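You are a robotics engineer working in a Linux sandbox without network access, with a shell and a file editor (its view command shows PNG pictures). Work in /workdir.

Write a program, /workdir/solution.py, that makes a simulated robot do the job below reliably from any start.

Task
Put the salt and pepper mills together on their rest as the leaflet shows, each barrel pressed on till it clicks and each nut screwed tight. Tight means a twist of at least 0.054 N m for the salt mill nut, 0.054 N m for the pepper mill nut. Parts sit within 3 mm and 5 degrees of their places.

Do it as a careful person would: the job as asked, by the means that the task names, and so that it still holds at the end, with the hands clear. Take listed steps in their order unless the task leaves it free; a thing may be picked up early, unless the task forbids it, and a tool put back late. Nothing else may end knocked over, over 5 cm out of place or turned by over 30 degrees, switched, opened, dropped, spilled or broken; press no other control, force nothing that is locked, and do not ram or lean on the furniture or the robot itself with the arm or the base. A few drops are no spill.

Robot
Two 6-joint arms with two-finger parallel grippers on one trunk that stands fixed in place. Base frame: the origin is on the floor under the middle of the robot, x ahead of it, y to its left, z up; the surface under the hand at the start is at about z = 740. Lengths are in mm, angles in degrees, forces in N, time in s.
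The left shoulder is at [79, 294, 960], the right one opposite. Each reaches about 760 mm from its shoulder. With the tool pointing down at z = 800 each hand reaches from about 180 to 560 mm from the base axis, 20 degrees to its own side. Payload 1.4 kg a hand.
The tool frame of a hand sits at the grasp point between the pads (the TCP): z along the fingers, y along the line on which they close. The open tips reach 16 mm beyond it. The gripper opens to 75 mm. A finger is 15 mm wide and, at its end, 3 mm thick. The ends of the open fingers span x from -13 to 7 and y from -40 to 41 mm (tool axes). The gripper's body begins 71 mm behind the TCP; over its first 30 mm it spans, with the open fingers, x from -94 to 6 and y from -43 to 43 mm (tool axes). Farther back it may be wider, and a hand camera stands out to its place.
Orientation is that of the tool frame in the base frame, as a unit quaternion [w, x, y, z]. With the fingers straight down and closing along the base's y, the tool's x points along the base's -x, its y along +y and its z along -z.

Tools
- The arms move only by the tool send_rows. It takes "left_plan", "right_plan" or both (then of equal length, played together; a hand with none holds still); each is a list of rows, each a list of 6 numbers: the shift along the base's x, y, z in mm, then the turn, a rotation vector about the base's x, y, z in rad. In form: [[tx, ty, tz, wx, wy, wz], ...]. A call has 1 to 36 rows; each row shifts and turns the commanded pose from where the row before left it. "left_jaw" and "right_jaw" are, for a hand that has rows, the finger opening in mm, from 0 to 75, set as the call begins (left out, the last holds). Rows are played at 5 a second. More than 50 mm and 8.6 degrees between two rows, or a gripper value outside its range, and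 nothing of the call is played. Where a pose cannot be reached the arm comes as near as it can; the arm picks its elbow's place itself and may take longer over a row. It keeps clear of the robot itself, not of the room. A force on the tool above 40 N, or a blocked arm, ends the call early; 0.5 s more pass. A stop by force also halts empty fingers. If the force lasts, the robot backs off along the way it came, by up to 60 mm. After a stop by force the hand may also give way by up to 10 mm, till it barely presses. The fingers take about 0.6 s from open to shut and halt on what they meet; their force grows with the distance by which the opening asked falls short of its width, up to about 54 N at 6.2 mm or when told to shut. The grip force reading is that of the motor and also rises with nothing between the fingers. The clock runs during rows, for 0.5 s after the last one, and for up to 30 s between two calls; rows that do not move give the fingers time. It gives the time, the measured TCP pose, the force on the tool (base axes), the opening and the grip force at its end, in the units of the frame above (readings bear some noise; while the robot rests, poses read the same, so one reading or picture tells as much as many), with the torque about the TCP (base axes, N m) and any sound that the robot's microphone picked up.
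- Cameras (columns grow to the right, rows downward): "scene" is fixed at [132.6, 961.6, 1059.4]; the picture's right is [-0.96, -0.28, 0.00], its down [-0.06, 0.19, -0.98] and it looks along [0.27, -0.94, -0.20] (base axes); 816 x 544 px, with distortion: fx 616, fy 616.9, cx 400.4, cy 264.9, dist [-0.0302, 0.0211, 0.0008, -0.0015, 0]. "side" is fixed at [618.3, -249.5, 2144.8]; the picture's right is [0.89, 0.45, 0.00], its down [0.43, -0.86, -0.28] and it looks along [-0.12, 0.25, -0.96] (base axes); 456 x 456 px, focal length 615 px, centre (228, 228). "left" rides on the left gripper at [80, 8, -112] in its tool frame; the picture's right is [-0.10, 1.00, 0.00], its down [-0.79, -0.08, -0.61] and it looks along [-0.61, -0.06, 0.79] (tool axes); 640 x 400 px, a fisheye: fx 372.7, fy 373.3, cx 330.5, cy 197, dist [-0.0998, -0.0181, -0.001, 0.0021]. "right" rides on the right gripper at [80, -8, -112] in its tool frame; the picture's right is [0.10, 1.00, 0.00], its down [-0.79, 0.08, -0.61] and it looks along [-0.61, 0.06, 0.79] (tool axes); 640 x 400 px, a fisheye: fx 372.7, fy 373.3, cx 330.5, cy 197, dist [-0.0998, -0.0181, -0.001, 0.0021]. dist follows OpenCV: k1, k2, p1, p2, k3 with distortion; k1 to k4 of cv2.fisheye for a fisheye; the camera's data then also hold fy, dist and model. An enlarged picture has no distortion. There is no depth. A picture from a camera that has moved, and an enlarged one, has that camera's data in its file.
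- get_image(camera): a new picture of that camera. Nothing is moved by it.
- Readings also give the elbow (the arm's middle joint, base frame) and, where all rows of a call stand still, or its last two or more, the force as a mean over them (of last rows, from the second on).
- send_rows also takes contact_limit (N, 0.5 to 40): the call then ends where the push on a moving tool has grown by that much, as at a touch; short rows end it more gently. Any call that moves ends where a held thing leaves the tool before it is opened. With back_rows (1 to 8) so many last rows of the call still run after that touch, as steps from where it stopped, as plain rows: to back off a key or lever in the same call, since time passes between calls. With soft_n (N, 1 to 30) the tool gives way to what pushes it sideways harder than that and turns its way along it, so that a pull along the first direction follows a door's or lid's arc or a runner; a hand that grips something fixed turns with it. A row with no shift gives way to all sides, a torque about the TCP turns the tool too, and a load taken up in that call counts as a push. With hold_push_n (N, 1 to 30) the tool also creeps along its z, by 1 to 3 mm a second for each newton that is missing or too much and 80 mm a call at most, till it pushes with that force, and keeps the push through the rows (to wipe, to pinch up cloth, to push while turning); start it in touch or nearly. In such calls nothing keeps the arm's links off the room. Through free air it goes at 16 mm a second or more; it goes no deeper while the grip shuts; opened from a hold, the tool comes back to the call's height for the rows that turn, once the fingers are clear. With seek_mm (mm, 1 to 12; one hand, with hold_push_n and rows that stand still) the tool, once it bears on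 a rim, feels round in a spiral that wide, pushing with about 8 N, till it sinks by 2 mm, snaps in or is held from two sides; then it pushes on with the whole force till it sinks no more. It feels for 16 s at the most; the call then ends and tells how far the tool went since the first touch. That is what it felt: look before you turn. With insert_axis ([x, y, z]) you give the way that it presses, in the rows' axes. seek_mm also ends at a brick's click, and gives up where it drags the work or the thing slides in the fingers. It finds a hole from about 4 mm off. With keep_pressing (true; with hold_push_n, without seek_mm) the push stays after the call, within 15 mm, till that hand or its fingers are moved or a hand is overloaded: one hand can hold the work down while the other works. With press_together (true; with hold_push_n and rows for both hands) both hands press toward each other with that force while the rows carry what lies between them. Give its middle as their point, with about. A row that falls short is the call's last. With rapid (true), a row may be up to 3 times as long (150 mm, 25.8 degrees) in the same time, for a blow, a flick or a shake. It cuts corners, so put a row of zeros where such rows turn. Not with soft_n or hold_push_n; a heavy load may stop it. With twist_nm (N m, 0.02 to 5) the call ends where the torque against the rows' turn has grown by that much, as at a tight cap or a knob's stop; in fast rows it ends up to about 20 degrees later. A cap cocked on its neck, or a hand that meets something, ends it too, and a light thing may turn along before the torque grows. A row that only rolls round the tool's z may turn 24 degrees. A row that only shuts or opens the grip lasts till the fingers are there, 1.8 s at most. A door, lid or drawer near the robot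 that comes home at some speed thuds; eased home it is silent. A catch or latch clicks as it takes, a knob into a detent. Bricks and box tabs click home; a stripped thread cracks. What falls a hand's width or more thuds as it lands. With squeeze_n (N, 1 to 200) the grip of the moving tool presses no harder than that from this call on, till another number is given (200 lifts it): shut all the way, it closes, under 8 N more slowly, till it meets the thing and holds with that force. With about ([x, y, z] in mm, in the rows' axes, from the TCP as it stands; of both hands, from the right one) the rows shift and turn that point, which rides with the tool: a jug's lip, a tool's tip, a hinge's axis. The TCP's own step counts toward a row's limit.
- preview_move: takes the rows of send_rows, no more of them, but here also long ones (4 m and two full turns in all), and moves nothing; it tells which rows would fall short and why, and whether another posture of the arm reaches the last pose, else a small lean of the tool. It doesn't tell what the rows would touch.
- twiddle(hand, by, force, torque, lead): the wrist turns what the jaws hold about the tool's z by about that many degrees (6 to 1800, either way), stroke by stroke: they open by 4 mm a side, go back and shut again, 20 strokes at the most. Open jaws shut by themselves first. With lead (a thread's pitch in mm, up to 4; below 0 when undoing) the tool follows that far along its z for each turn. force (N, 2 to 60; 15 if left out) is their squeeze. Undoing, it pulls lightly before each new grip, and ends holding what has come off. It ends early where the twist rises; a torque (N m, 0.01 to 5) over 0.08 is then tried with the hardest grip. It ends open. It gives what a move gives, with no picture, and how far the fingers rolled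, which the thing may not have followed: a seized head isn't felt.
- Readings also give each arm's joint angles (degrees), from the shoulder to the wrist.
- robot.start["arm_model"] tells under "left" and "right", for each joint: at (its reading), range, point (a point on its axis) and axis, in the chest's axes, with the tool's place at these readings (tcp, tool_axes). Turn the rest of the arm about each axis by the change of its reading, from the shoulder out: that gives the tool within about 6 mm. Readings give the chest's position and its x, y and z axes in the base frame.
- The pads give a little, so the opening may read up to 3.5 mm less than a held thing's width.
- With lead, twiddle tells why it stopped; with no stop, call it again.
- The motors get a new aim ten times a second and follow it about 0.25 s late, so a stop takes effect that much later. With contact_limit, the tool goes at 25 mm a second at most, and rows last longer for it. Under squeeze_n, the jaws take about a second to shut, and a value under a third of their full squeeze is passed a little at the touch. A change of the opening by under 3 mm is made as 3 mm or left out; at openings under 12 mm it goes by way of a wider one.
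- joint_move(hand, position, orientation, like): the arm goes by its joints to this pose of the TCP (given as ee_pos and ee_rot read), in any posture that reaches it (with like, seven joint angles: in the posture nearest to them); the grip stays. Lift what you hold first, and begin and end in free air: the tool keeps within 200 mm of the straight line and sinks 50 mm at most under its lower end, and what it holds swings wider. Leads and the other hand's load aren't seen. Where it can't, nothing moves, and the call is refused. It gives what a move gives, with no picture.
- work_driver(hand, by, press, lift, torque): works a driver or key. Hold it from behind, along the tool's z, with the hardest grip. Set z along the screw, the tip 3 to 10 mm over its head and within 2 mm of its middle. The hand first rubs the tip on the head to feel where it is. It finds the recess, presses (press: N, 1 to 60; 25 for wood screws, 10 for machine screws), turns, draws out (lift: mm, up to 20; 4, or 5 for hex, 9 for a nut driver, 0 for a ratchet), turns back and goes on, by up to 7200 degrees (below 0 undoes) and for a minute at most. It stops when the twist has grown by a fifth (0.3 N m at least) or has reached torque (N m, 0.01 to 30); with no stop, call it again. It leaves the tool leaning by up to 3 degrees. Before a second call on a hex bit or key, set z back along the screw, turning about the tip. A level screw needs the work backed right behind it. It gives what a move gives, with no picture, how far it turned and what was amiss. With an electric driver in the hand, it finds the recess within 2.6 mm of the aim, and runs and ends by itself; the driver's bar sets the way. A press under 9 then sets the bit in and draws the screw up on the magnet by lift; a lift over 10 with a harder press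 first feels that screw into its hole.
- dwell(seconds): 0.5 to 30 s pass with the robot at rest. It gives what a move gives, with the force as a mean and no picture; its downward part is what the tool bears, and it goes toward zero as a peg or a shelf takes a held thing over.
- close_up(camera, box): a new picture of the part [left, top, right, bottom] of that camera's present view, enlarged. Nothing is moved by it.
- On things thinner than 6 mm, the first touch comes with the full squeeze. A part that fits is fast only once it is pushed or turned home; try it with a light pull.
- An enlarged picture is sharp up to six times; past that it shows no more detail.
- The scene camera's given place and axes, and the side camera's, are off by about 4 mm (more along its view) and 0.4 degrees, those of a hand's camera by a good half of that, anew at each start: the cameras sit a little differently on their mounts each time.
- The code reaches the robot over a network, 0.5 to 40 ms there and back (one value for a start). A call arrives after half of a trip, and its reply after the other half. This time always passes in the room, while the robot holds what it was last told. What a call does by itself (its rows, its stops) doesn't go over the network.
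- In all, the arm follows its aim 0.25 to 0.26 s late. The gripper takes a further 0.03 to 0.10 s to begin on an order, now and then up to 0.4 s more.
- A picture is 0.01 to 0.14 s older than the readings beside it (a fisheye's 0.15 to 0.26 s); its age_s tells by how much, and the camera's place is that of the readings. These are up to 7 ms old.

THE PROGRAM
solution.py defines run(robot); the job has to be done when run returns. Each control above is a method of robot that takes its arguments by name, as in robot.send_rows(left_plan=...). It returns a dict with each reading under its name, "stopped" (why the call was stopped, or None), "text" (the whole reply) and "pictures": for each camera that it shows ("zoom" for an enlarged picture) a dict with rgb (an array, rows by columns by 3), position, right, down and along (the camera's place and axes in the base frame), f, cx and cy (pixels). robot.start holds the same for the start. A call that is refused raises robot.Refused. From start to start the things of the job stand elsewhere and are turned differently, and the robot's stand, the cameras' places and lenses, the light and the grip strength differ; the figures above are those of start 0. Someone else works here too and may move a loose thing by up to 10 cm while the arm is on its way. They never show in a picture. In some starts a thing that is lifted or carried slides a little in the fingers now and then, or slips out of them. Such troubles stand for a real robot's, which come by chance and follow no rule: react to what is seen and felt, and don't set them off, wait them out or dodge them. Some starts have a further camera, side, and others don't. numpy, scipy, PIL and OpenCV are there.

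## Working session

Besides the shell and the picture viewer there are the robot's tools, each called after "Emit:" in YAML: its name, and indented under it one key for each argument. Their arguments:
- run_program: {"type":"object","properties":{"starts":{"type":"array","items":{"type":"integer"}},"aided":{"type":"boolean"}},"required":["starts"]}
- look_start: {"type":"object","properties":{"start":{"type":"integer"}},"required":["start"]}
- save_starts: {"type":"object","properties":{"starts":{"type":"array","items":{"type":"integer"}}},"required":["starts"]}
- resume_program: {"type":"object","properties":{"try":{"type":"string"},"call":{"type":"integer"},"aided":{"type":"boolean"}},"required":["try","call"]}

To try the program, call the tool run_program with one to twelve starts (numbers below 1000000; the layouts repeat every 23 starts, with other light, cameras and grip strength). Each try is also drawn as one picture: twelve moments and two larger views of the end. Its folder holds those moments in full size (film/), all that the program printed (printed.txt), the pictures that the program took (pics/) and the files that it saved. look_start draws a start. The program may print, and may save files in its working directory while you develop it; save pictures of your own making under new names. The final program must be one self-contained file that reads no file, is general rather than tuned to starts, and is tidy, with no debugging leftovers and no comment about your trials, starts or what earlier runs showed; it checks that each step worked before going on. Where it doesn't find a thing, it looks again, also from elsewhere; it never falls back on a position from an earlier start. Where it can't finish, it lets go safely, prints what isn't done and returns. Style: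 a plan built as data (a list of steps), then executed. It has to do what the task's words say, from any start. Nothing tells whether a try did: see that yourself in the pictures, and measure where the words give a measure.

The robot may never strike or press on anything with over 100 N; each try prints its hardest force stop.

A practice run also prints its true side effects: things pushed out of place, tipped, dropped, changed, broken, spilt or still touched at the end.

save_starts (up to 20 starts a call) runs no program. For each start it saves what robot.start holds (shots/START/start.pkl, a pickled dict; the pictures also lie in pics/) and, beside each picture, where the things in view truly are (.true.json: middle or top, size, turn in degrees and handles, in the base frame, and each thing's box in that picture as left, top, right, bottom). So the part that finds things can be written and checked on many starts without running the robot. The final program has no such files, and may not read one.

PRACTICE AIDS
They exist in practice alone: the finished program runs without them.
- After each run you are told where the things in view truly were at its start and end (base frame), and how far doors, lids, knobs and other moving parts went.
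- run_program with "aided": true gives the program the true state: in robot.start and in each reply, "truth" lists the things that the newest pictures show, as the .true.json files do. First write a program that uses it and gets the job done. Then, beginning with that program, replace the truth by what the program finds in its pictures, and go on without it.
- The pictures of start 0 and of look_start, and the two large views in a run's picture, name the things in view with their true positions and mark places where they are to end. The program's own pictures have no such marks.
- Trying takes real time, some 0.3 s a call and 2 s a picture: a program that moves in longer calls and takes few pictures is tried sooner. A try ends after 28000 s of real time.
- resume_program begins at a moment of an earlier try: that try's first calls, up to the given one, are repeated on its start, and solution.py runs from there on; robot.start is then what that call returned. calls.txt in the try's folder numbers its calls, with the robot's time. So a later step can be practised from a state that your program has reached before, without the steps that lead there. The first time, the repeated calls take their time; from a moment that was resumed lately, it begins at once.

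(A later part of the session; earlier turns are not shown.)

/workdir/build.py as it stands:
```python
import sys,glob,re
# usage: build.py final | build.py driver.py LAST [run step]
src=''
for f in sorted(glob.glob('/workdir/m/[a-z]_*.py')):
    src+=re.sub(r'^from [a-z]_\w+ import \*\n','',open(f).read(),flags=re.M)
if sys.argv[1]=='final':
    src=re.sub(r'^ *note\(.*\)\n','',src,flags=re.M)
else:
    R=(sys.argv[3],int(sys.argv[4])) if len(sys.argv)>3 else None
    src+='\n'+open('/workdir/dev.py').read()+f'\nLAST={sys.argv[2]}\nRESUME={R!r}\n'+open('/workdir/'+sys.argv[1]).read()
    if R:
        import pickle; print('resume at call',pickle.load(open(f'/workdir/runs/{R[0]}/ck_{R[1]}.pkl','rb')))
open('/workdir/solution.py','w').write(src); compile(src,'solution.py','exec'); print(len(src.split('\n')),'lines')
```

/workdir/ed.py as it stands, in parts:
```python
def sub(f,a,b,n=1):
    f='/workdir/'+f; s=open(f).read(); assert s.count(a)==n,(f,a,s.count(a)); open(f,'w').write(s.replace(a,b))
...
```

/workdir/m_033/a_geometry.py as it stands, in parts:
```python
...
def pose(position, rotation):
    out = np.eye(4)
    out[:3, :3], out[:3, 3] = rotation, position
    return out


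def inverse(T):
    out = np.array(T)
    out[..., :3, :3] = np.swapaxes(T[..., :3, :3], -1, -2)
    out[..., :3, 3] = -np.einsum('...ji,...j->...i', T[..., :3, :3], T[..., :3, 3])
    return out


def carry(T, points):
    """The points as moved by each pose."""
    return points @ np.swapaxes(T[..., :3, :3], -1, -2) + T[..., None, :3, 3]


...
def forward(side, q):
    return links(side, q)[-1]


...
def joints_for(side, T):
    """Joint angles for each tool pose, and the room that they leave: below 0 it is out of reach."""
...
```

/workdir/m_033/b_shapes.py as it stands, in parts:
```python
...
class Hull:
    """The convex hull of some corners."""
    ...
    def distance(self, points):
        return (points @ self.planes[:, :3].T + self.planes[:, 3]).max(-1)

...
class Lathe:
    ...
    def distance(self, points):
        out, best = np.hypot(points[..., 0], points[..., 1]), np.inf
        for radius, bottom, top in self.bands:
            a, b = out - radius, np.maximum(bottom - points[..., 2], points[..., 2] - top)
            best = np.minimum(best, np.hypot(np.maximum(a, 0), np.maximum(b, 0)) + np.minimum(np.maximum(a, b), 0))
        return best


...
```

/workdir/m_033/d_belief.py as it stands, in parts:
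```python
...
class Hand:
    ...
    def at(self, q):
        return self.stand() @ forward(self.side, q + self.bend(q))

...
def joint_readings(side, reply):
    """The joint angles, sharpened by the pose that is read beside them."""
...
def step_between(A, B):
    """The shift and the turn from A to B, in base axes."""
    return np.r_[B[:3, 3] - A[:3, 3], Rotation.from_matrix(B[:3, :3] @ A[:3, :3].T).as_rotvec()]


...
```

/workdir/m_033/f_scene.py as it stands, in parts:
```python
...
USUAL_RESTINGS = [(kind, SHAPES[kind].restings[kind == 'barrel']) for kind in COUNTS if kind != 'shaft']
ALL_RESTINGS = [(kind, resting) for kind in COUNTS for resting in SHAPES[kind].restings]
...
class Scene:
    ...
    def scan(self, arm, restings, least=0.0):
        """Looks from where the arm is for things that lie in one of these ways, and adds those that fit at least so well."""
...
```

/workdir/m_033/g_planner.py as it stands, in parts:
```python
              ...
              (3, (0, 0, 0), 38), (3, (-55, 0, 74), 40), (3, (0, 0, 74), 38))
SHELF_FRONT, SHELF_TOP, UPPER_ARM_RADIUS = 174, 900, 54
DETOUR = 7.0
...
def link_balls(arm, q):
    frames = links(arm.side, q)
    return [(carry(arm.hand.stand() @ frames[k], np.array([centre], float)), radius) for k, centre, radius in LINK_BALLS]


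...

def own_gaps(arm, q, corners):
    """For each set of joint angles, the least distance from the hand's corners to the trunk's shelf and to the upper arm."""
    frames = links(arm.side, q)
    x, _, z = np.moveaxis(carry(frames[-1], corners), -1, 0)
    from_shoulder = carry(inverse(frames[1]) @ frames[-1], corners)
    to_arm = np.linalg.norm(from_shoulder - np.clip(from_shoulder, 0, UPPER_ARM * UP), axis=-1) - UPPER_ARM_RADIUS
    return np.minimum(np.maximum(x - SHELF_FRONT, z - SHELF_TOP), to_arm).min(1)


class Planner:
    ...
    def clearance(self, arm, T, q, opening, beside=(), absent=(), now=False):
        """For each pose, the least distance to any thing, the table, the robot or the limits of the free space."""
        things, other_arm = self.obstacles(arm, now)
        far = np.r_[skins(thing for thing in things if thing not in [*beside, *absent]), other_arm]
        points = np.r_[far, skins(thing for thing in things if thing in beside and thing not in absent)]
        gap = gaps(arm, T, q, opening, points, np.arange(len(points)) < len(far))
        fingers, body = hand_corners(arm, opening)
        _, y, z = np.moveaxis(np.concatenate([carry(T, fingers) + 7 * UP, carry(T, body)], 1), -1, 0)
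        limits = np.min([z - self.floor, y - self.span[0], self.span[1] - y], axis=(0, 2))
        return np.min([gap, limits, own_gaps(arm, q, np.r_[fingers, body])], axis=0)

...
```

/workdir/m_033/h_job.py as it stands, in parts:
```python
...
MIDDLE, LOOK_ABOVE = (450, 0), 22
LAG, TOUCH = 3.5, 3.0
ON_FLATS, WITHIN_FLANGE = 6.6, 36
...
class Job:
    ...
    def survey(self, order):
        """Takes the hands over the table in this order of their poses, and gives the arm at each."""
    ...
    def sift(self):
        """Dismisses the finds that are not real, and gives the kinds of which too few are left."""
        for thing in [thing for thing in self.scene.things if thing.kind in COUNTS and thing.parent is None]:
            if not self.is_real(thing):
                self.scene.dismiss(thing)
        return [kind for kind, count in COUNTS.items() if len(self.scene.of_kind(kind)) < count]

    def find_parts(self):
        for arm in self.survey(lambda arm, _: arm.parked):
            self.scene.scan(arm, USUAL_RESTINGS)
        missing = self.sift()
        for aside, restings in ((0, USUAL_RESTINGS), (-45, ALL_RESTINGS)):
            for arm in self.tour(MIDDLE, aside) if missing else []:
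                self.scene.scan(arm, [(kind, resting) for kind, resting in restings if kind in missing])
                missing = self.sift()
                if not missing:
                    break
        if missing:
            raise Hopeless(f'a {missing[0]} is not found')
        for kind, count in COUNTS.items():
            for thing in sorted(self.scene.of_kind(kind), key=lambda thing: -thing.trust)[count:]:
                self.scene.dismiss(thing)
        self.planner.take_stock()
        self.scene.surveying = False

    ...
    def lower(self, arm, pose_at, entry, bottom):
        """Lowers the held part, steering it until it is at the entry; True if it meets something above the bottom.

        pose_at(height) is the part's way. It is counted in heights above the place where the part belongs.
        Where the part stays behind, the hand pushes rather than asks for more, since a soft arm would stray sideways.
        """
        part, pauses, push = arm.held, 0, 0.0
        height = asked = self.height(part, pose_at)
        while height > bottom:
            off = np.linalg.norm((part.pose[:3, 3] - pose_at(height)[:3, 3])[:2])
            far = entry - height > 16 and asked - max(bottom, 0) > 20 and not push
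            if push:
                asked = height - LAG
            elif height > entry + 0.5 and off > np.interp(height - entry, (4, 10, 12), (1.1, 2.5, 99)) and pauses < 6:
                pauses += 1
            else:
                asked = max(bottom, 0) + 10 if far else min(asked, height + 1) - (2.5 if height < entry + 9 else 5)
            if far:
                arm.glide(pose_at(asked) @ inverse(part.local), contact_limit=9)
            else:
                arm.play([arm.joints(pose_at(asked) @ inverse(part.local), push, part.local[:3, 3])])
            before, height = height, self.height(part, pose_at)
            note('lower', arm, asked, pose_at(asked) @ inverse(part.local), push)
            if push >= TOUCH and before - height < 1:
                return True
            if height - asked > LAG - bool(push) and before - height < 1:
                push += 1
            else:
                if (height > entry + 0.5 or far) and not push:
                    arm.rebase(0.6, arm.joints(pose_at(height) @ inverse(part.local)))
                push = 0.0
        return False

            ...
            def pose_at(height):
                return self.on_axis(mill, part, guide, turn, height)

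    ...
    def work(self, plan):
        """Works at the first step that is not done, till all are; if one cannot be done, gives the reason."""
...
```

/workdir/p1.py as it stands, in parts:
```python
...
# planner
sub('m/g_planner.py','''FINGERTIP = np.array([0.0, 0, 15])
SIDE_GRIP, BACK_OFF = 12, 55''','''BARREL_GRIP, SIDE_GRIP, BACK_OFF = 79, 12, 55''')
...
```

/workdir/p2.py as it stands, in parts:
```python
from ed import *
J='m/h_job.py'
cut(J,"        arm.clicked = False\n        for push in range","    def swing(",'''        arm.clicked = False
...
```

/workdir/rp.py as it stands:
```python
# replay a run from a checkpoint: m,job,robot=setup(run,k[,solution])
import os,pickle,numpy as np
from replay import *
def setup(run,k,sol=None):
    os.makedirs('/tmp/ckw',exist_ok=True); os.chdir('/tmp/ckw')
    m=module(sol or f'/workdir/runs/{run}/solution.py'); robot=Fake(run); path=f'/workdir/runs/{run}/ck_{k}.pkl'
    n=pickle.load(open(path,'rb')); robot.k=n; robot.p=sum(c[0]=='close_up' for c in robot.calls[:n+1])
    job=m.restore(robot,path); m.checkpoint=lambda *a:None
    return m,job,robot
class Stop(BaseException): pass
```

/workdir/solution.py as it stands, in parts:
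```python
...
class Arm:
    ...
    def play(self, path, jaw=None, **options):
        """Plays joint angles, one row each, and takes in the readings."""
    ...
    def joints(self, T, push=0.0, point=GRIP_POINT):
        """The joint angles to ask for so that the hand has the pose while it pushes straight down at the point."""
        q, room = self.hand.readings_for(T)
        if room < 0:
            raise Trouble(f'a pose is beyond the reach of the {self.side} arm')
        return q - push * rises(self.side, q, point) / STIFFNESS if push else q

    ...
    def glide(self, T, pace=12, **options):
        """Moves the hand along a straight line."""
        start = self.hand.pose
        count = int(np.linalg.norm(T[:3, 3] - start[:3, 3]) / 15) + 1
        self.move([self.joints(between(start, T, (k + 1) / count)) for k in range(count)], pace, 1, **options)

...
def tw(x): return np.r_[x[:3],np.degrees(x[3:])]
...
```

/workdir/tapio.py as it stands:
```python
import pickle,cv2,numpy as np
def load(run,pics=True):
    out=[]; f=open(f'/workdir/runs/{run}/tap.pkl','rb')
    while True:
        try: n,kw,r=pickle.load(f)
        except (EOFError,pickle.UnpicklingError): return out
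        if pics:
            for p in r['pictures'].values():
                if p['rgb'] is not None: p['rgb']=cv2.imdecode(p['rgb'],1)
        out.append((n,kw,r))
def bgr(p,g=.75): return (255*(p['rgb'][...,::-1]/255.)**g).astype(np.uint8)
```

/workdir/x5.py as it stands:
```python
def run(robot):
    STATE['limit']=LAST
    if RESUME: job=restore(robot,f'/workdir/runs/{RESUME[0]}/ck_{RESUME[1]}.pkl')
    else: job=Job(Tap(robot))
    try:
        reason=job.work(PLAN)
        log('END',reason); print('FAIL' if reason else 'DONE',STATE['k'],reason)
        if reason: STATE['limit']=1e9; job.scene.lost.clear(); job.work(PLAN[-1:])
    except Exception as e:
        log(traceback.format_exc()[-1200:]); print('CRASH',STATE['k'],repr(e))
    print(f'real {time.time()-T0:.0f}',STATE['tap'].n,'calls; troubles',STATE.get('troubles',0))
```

```bash
cd /workdir && cat >> t_meet.py <<'EOF'
            T=m.forward(side,m.joint_readings(side,prev))
            for rw in kw[side+'_plan'][:row]: T=m.pose(T[:3,3]+rw[:3],m.Rotation.from_rotvec(rw[3:]).as_matrix()@T[:3,:3])
            q,_=m.joints_for(side,T); Tt=arm.hand.at(q); X=m.carry(m.inverse(Tt),pts)
            def near(d): j=d.argmin(); return f'{d[j]:.0f}@{np.round(m.carry(m.inverse(o.hand.pose),pts[j][None])[0])}'
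            print('     body',[near(h.distance(X)) for h in m.BODY_HULLS+[m.Hull(m.carry(arm.camera.local,m.CAMERA_CORNERS))]])
            print('     balls',[near(np.linalg.norm(pts-c[0],axis=1)-rad) for c,rad in m.link_balls(arm,q)])
EOF
OMP_NUM_THREADS=1 python3 t_meet.py | grep -v "out of reach" | cut -c1-330
```

```text
033_start221 328 left row 6 of 28 gaps [43, 44, 41, 37, 32, 25, 21, 20, 22, 29, 31, 50, 50, 50, 50, 50, 50, 50, 50, 50, 50, 50, 50, 50, 50, 50, 50, 50] end [ 332. -277.  840.] other [ 250. -364.  992.] [ 70.  63.  53.  20. 118.  25.]
     body ['37@[-25.  35. -14.]', '52@[-25.  35. -14.]', '82@[-8. 30. 12.]', '127@[ 6. 30. 15.]']
     balls ['317@[ 199.  111. -232.]', '260@[ 173.   92. -206.]', '213@[ 16.  55. -89.]', '162@[ 16.  55. -60.]', '106@[ 16.  55. -60.]', '25@[-27.  55. -60.]', '75@[  6.  54. -55.]']
033_start221 332 left row 3 of 26 gaps [32, 28, 23, 20, 19, 19, 20, 25, 26, 39, 50, 50, 50, 50, 50, 50, 50, 50, 50, 50, 50, 50, 50, 50, 50, 50] end [ 326. -267.  838.] other [ 250. -364.  992.] [ 70.  63.  51.  26. 117.  25.]
     body ['36@[-25.  35. -14.]', '51@[  6.  54. -55.]', '83@[-7. 30.  4.]', '125@[ 6. 30. 15.]']
     balls ['317@[ 199.  111. -232.]', '260@[ 173.   92. -206.]', '214@[  16.   55. -111.]', '162@[ 16.  55. -89.]', '105@[ 16.  55. -60.]', '23@[-27.  55. -60.]', '73@[  6.  54. -55.]']
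033_start221 336 left row 4 of 27 gaps [31, 27, 24, 21, 20, 18, 18, 18, 22, 28, 35, 50, 50, 50, 50, 50, 50, 50, 50, 50, 50, 50, 50, 50, 50, 50, 50] end [ 321. -256.  833.] other [ 250. -364.  992.] [ 70.  63.  50.  30. 117.  25.]
     body ['36@[-25.  35. -14.]', '49@[  6.  54. -55.]', '83@[-7. 30.  4.]', '124@[ 5. 30. 15.]']
     balls ['316@[ 199.  111. -232.]', '259@[ 173.   92. -206.]', '214@[  16.   55. -111.]', '160@[ 16.  55. -89.]', '103@[ 16.  55. -60.]', '21@[-27.  55. -60.]', '71@[  6.  54. -55.]']
033_start221 339 left row 6 of 26 gaps [34, 34, 31, 28, 25, 23, 22, 21, 20, 19, 19, 20, 21, 21, 21, 22, 22, 21, 23, 31, 35, 50, 50, 50, 50, 50] end [ 316. -245.  839.] other [ 250. -364.  992.] [ 70.  62.  49.  35. 116.  25.]
     body ['38@[-25.  35. -14.]', '50@[  6.  54. -55.]', '86@[-8. 30. 12.]', '130@[ 5. 30. 15.]']
     balls ['317@[ 199.  111. -232.]', '260@[ 174.   92. -206.]', '214@[  16.   55. -111.]', '161@[ 16.  55. -89.]', '103@[ 16.  55. -60.]', '23@[-27.  55. -60.]', '73@[  6.  54. -55.]']
033_start213 962 left row 1 of 1 gaps [18] end [480.  63. 929.] other [444. -65. 992.] [ 35.  41.  61.  66. 121.  74.]
     body ['51@[ -8. -30.  12.]', '24@[-104.   10.  -60.]', '32@[-25.  35. -14.]', '40@[-25.  35. -14.]']
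     balls ['233@[-104.   55.  -60.]', '193@[-104.   55.  -60.]', '135@[-104.   55.  -60.]', '94@[-104.   55.  -60.]', '63@[-104.   55.  -60.]', '18@[-104.  -24.  -60.]', '40@[-104.   10.  -60.]']
033_start213 976 left row 1 of 24 gaps [19, 20, 23, 28, 34, 40, 47, 50, 50, 50, 50, 50, 50, 50, 50, 50, 50, 50, 50, 50, 50, 50, 50, 50] end [480.  62. 926.] other [444. -65. 992.] [ 35.  42.  61.  67. 121.  74.]
     body ['51@[ -8. -30.  12.]', '30@[-94.  30. -57.]', '32@[-25.  35. -14.]', '40@[-25.  35. -14.]']
     balls ['229@[-104.   55.  -60.]', '189@[-104.   55.  -60.]', '130@[-104.   55.  -60.]', '89@[-104.   55.  -60.]', '59@[-104.   10.  -60.]', '19@[-104.  -24.  -60.]', '41@[-104.   10.  -60.]']
031_start144 905 left row 1 of 24 gaps [17, 19, 22, 27, 33, 39, 46, 50, 50, 50, 50, 50, 50, 50, 50, 50, 50, 50, 50, 50, 50, 50, 50, 50] end [478.  62. 926.] other [442. -66. 989.] [ 36.  41.  62.  66. 121.  74.]
     body ['51@[ -8. -30.  12.]', '26@[-94.  30. -57.]', '32@[-25.  35. -14.]', '38@[-25.  35. -14.]']
     balls ['229@[-104.   55.  -60.]', '189@[-104.   55.  -60.]', '131@[-104.   55.  -60.]', '90@[-104.   55.  -60.]', '59@[-104.   34.  -70.]', '17@[-104.  -24.  -60.]', '39@[-104.   10.  -60.]']
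```

```bash
cd /workdir && cp m_032/d_belief.py m/d_belief.py && cp m_032/f_scene.py m/f_scene.py && python3 - <<'EOF'
from ed import *
sub('m/h_job.py','''        Where the part stays behind, the hand pushes rather than asks for more, since a soft arm would stray sideways.
        """
        part, pauses, push = arm.held, 0, 0.0
        height = asked = self.height(part, pose_at)
        while height > bottom:
            off = np.linalg.norm((part.pose[:3, 3] - pose_at(height)[:3, 3])[:2])
            far = entry - height > 16 and asked - max(bottom, 0) > 20 and not push
            if push:
                asked = height - LAG
            elif height > entry + 0.5 and off > np.interp(height - entry, (4, 10, 12), (1.1, 2.5, 99)) and pauses < 6:
                pauses += 1
            else:
                asked = max(bottom, 0) + 10 if far else min(asked, height + 1) - (2.5 if height < entry + 9 else 5)
            if far:
                arm.glide(pose_at(asked) @ inverse(part.local), contact_limit=9)
            else:
                arm.play([arm.joints(pose_at(asked) @ inverse(part.local), push, part.local[:3, 3])])
''','''        Where the part stays behind, the hand pushes rather than asks for more, since a soft arm would stray sideways and jam it.
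        """
        part, pauses, push = arm.held, 0, 0.0
        height = asked = self.height(part, pose_at)
        while height > bottom:
            off = np.linalg.norm((part.pose[:3, 3] - pose_at(height)[:3, 3])[:2])
            sliding = max(bottom, 0) + 12 < height < entry - 16
            if push:
                asked = height - LAG
            elif height > entry + 0.5 and off > np.interp(height - entry, (4, 10, 12), (1.1, 2.5, 99)) and pauses < 6:
                pauses += 1
            else:
                asked = max(min(asked, height + 1) - (5 if sliding or height > entry + 9 else 2.5), height - MOST_LAG)
            arm.play([arm.joints(pose_at(asked) @ inverse(part.local), push, part.local[:3, 3])])
''')
sub('m/h_job.py',"if (height > entry + 0.5 or far) and not push:","if (height > entry + 0.5 or sliding) and not push:")
sub('m/h_job.py',"LAG, TOUCH = 3.5, 3.0","LAG, MOST_LAG, TOUCH = 3.5, 9.0, 3.0")
sub('m/h_job.py','''    def find_parts(self):
        for arm in self.survey(lambda arm, _: arm.parked):
            self.scene.scan(arm, USUAL_RESTINGS)
        missing = self.sift()
        for aside, restings in ((0, USUAL_RESTINGS), (-45, ALL_RESTINGS)):
''','''    def find_parts(self):
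        """Surveys the table, and tours it while parts are missing. The last tour gives dismissed finds a second chance."""
        for arm in self.survey(lambda arm, _: arm.parked):
            self.scene.scan(arm, USUAL_RESTINGS)
        missing = self.sift()
        for aside, restings, afresh in ((0, USUAL_RESTINGS, False), (-45, ALL_RESTINGS, False), (30, USUAL_RESTINGS, True)):
            self.scene.decoys = [decoy for decoy in self.scene.decoys if not (afresh and decoy.kind in missing)]
''')
EOF
python3 build.py x5.py 9000; cp solution.py /tmp/sol34.py; cat > /tmp/t.py <<'EOF'
from rp import *
m,job,robot=setup('033_start208',2,'/tmp/sol34.py')
def note(tag,*a):
    if tag=='observe' and a[2].kind in('shaft','holder'): print(robot.k,a[0].side,a[2].kind,f'{a[3].support:.2f}',m.tw(m.step_between(a[2].pose,a[0].camera.pose@a[3].pose))[:5],a[4])
m.note=note
try: job.work(m.PLAN)
except (AssertionError,SystemExit) as e: print('end',e)
print([(t.kind,round(t.trust,2)) for t in job.scene.things if t.kind in('shaft','holder')])
EOF
OMP_NUM_THREADS=1 python3 - < /tmp/t.py; grep -h "THING shaft" runs/03[12]_start*/log.txt | sed -E 's/.*sup (\[[^]]*\]).*/\1/' | tr '\n' ' '
```

```text
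2774 lines
40 left holder 0.88 [ 0.   0.   0.   0.1 -0.2] False
41 left shaft 0.43 [-0.8  0.1  0.3 -0.1  0.1] False
42 left shaft 0.43 [ 0.4  0.5  0.6 -0.5 -0.7] False
60 right holder 0.95 [-0.7 -0.9  0.2 -0.1  0.1] False
62 right shaft 0.72 [ 0.5 -0.3  0.5 -0.1 -0.2] False
62 right shaft 0.60 [ 0.5  0.1 -0.4  0.6  0.4] False
62 right holder 0.94 [-0.7 -0.3  0.5 -0.1  0. ] False
66 right shaft 0.66 [ 0.4  0.3  0.5  0.2 -0.2] False
66 right holder 0.95 [-0.8 -0.1  0.1 -0.1  0.1] False
Trying again to tell the salt mill's parts from the pepper mill's, because something holds the right hand back.
end (76, 'close_up', 'send_rows')
[('holder', np.float64(0.94)), ('shaft', np.float64(0.55)), ('shaft', np.float64(0.43))]
[0.41, 0.71, 0.69] [0.43, 0.65] [0.56, 0.68, 0.7] [0.49, 0.6, 0.62] [0.06, 0.08] [0.08] [0.65, 0.57, 0.57] [0.57, 0.64, 0.71] [0.35, 0.73, 0.65, 0.7] [0.41, 0.72, 0.55, 0.5] [0.53, 0.65, 0.69] [0.41, 0.56, 0.54, 0.66] [0.48, 0.78, 0.75, 0.66] [0.61, 0.84, 0.68] [0.39, 0.77] [0.62, 0.62] [0.41, 0.63, 0.62] [0.62, 0.72, 0.72] [0.49, 0.71, 0.34, 0.73] [0.38, 0.69, 0.46] [0.38, 0.71, 0.71] [0.44, 0.72, 0.74] [0.45, 0.63, 0.62] [0.64, 0.46, 0.49] [0.55, 0.7, 0.69] [0.42, 0.72, 0.72, 0.71] [0.4, 0.62, 0.61, 0.61] [0.72, 0.78, 0.75, 0.8] [0.74, 0.68, 0.7] [0.42, 0.79, 0.8, 0.78] [0.39, 0.53, 0.47, 0.73] [0.42, 0.65, 0.89] [0.38, 0.67, 0.47, 0.62, 0.66] [0.35, 0.73] [0.32, 0.62, 0.64, 0.69] [0.52, 0.7, 0.18] [0.49, 0.67, 0.67] [0.43, 0.55, 0.51] [0.47, 0.52] [0.43, 0.7, 0.69] 
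```

```bash
cd /workdir && python3 - <<'EOF'
from ed import *
sub('m/g_planner.py','''def own_gaps(arm, q, corners):''','''def guarded_gaps(arm, q, other_arm):
    """For each set of joint angles, how far the links are from where the robot begins to keep them off the other arm.

    That limit is known only roughly, so it rules out nothing.
    """
    return np.min([cdist(centres[:, 0], other_arm).min(1) - radius - GUARD for centres, radius in link_balls(arm, q)], axis=0).clip(4)


def own_gaps(arm, q, corners):''')
sub('m/g_planner.py','SHELF_FRONT, SHELF_TOP, UPPER_ARM_RADIUS = 174, 900, 54','SHELF_FRONT, SHELF_TOP, UPPER_ARM_RADIUS, GUARD = 174, 900, 54, 20')
sub('m/g_planner.py','return np.min([gap, limits, own_gaps(arm, q, np.r_[fingers, body])], axis=0)','return np.min([gap, limits, own_gaps(arm, q, np.r_[fingers, body]), guarded_gaps(arm, q, other_arm)], axis=0)')
EOF
cp /tmp/sol34.py /tmp/sol34a.py; python3 build.py x5.py 9000; cp solution.py /tmp/sol34.py; export OMP_NUM_THREADS=1
(SOL=/tmp/sol34a.py timeout 570 python3 mock.py 6,14,1,5,10,17,20 > /tmp/ma.txt 2>&1 &) ; SOL=/tmp/sol34.py timeout 570 python3 mock.py 6,14,1,5,10,17,20 > /tmp/mb.txt 2>&1; grep -v "^The" /tmp/ma.txt | sed -E 's/ w[0-9]+,[0-9]+//g'; echo; grep -v "^The" /tmp/mb.txt | sed -E 's/ w[0-9]+,[0-9]+//g'
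```

```text
2782 lines
6 74s 770c foo:l18/0 foo:l18/0 sha:r36/1 sha:r45/2 rin:l54/4 rin:r54/5 sle:l30/1 sle:r36/1 bar:l51/2 bar:r120/9 STOP bar:l48/2 col:l24/0 col:r24/0 hea:l18/1 hea:l30/1 nut:l36/4 [hold r46 turn 30 140 m11] [hold r90 turn 18 50 m-0] nut:r24/2 [hold l46 turn 30 120 m9] [hold r84 turn 36 50 m-0]
Trying again to fit the pepper mill's ring, because no free path is found for the left arm.
14 61s 751c foo:l18/0 foo:l18/0 sha:r30/0 sha:r36/1 rin:l54/6 rin:l54/6 <<no free path is found for the left arm>> rin:l54/8 sle:r36/1 sle:r36/1 bar:l66/2 bar:r78/4 col:l18/0 col:r30/0 hea:l12/1 hea:l30/1 nut:r18/2 [hold r46 turn 6 150 m14] [hold r84 turn 30 60 m1] nut:r36/3 [hold r46 turn 36 130 m10] [hold r90 turn 24 60 m3]
1 67s 763c foo:l24/0 foo:l30/1 sha:r48/4 sha:r54/5 rin:l54/5 rin:r54/4 sle:l30/1 sle:r36/1 bar:l126/9 STOP bar:r48/1 bar:r57/2 col:l30/0 col:r36/0 hea:l30/1 hea:r36/2 nut:r54/11 [hold r54 turn 42 90 m7] [hold r90 turn 45 30 m-4] nut:r42/3 [hold l46 turn 42 100 m6] [hold r90 turn 42 60 m-0]
5 73s 765c foo:l36/1 foo:l18/0 sha:r36/2 sha:r36/1 rin:l54/4 rin:l54/4 sle:r45/2 sle:r36/1 bar:l54/2 bar:r144/11 STOP bar:l48/2 col:l18/0 col:r30/0 hea:l18/1 hea:l30/1 nut:l30/3 [hold r46 turn 24 140 m12] [hold r90 turn 12 60 m4] nut:l24/2 [hold r46 turn 36 130 m9] [hold r90 turn 24 60 m3]
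10 62s 745c foo:r18/0 foo:r18/0 sha:r24/0 sha:r24/0 rin:l51/8 rin:l54/7 sle:r36/1 sle:r-24/1 bar:r-42/2 bar:r-48/3 col:l30/0 col:r45/3 hea:r-6/0 hea:l30/1 nut:r-6/1 [hold l46 turn 6 150 m14] [hold l84 turn 12 60 m3] nut:r30/2 [hold l46 turn 6 150 m14] [hold l84 turn 6 60 m3]
17 69s 766c foo:r24/0 foo:l24/0 sha:r36/1 sha:r36/1 rin:l54/7 rin:r54/6 sle:l30/1 sle:l36/1 bar:l108/9 STOP bar:l60/2 bar:r51/2 col:l24/0 col:r30/0 hea:l18/1 hea:l36/2 nut:l30/3 [hold r46 turn 36 130 m10] [hold l84 turn 42 60 m-1] nut:r30/2 [hold l46 turn 36 110 m8] [hold r90 turn 36 60 m1]
20 59s 750c foo:l30/1 foo:l18/0 sha:r42/2 sha:l36/1 rin:r54/10 rin:r54/4 sle:l36/1 sle:l-24/1 bar:l78/8 bar:r-42/2 col:l30/0 col:r18/0 hea:l24/1 hea:l24/1 nut:l24/2 [hold r46 turn 36 130 m10] [hold l84 turn 36 60 m1] nut:r12/2 [hold l46 turn 12 150 m13] [hold l84 turn 30 60 m1]

6 80s 770c foo:l18/0 foo:l18/0 sha:r36/1 sha:r45/2 rin:l54/4 rin:r54/5 sle:l30/1 sle:r36/1 bar:l51/2 bar:r120/9 STOP bar:l48/2 col:l24/0 col:r24/0 hea:l18/1 hea:l30/1 nut:l36/4 [hold r46 turn 24 130 m10] [hold r90 turn 18 50 m-0] nut:r24/2 [hold l46 turn 30 120 m9] [hold r84 turn 36 50 m-0]
14 63s 750c foo:l18/0 foo:l18/0 sha:r30/0 sha:r36/1 rin:l54/6 rin:l54/7 sle:r36/1 sle:r36/1 bar:l66/2 bar:r78/4 col:l18/0 col:r30/0 hea:l12/1 hea:l30/1 nut:r18/2 [hold r46 turn 6 150 m14] [hold r84 turn 30 60 m1] nut:r36/3 [hold r46 turn 30 120 m9] [hold r90 turn 24 60 m3]
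1 73s 763c foo:l24/0 foo:l30/1 sha:r48/4 sha:r54/5 rin:l54/5 rin:r54/4 sle:l30/1 sle:r36/1 bar:l126/9 STOP bar:r48/1 bar:r57/2 col:l30/0 col:r36/0 hea:l30/1 hea:r36/2 nut:r54/11 [hold r54 turn 42 90 m7] [hold r90 turn 45 30 m-4] nut:r42/3 [hold l46 turn 36 80 m5] [hold r90 turn 42 60 m-0]
5 80s 765c foo:l36/1 foo:l18/0 sha:r36/2 sha:r36/1 rin:l54/4 rin:l54/4 sle:r45/2 sle:r36/1 bar:l54/2 bar:r144/11 STOP bar:l48/2 col:l18/0 col:r30/0 hea:l18/1 hea:l30/1 nut:l30/3 [hold r46 turn 24 140 m12] [hold r90 turn 12 60 m4] nut:l24/2 [hold r46 turn 30 120 m9] [hold r90 turn 24 60 m3]
10 65s 745c foo:r18/0 foo:r18/0 sha:r24/0 sha:r24/0 rin:l51/8 rin:l54/7 sle:r36/1 sle:r-24/1 bar:r-42/2 bar:r-48/3 col:l30/0 col:r45/3 hea:r-6/0 hea:l30/1 nut:r-6/1 [hold l46 turn 12 150 m14] [hold l84 turn 12 60 m3] nut:r30/2 [hold l46 turn 6 150 m14] [hold l84 turn 6 60 m3]
17 75s 766c foo:r24/0 foo:l24/0 sha:r36/1 sha:r36/1 rin:l54/7 rin:r54/6 sle:l30/1 sle:l36/1 bar:l108/9 STOP bar:l60/2 bar:r51/2 col:l24/0 col:r30/0 hea:l18/1 hea:l36/2 nut:l30/3 [hold r46 turn 30 120 m10] [hold l84 turn 42 60 m-1] nut:r30/2 [hold l46 turn 30 90 m8] [hold r90 turn 36 60 m1]
20 68s 750c foo:l30/1 foo:l18/0 sha:r42/2 sha:l36/1 rin:r54/10 rin:r54/4 sle:l36/1 sle:l-24/1 bar:l78/8 bar:r-42/2 col:l30/0 col:r18/0 hea:l24/1 hea:l24/1 nut:l24/2 [hold r46 turn 30 130 m10] [hold l84 turn 36 60 m1] nut:r12/2 [hold l46 turn 12 150 m13] [hold l84 turn 30 60 m1]
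```

```bash
cd /workdir && sed 's/reason=job.work(PLAN)/reason=job.work(PLAN[:12])/' x5.py > x9.py && python3 build.py x9.py 2400 && rm -rf m_034 && cp -r m m_034
```

```text
2782 lines
```

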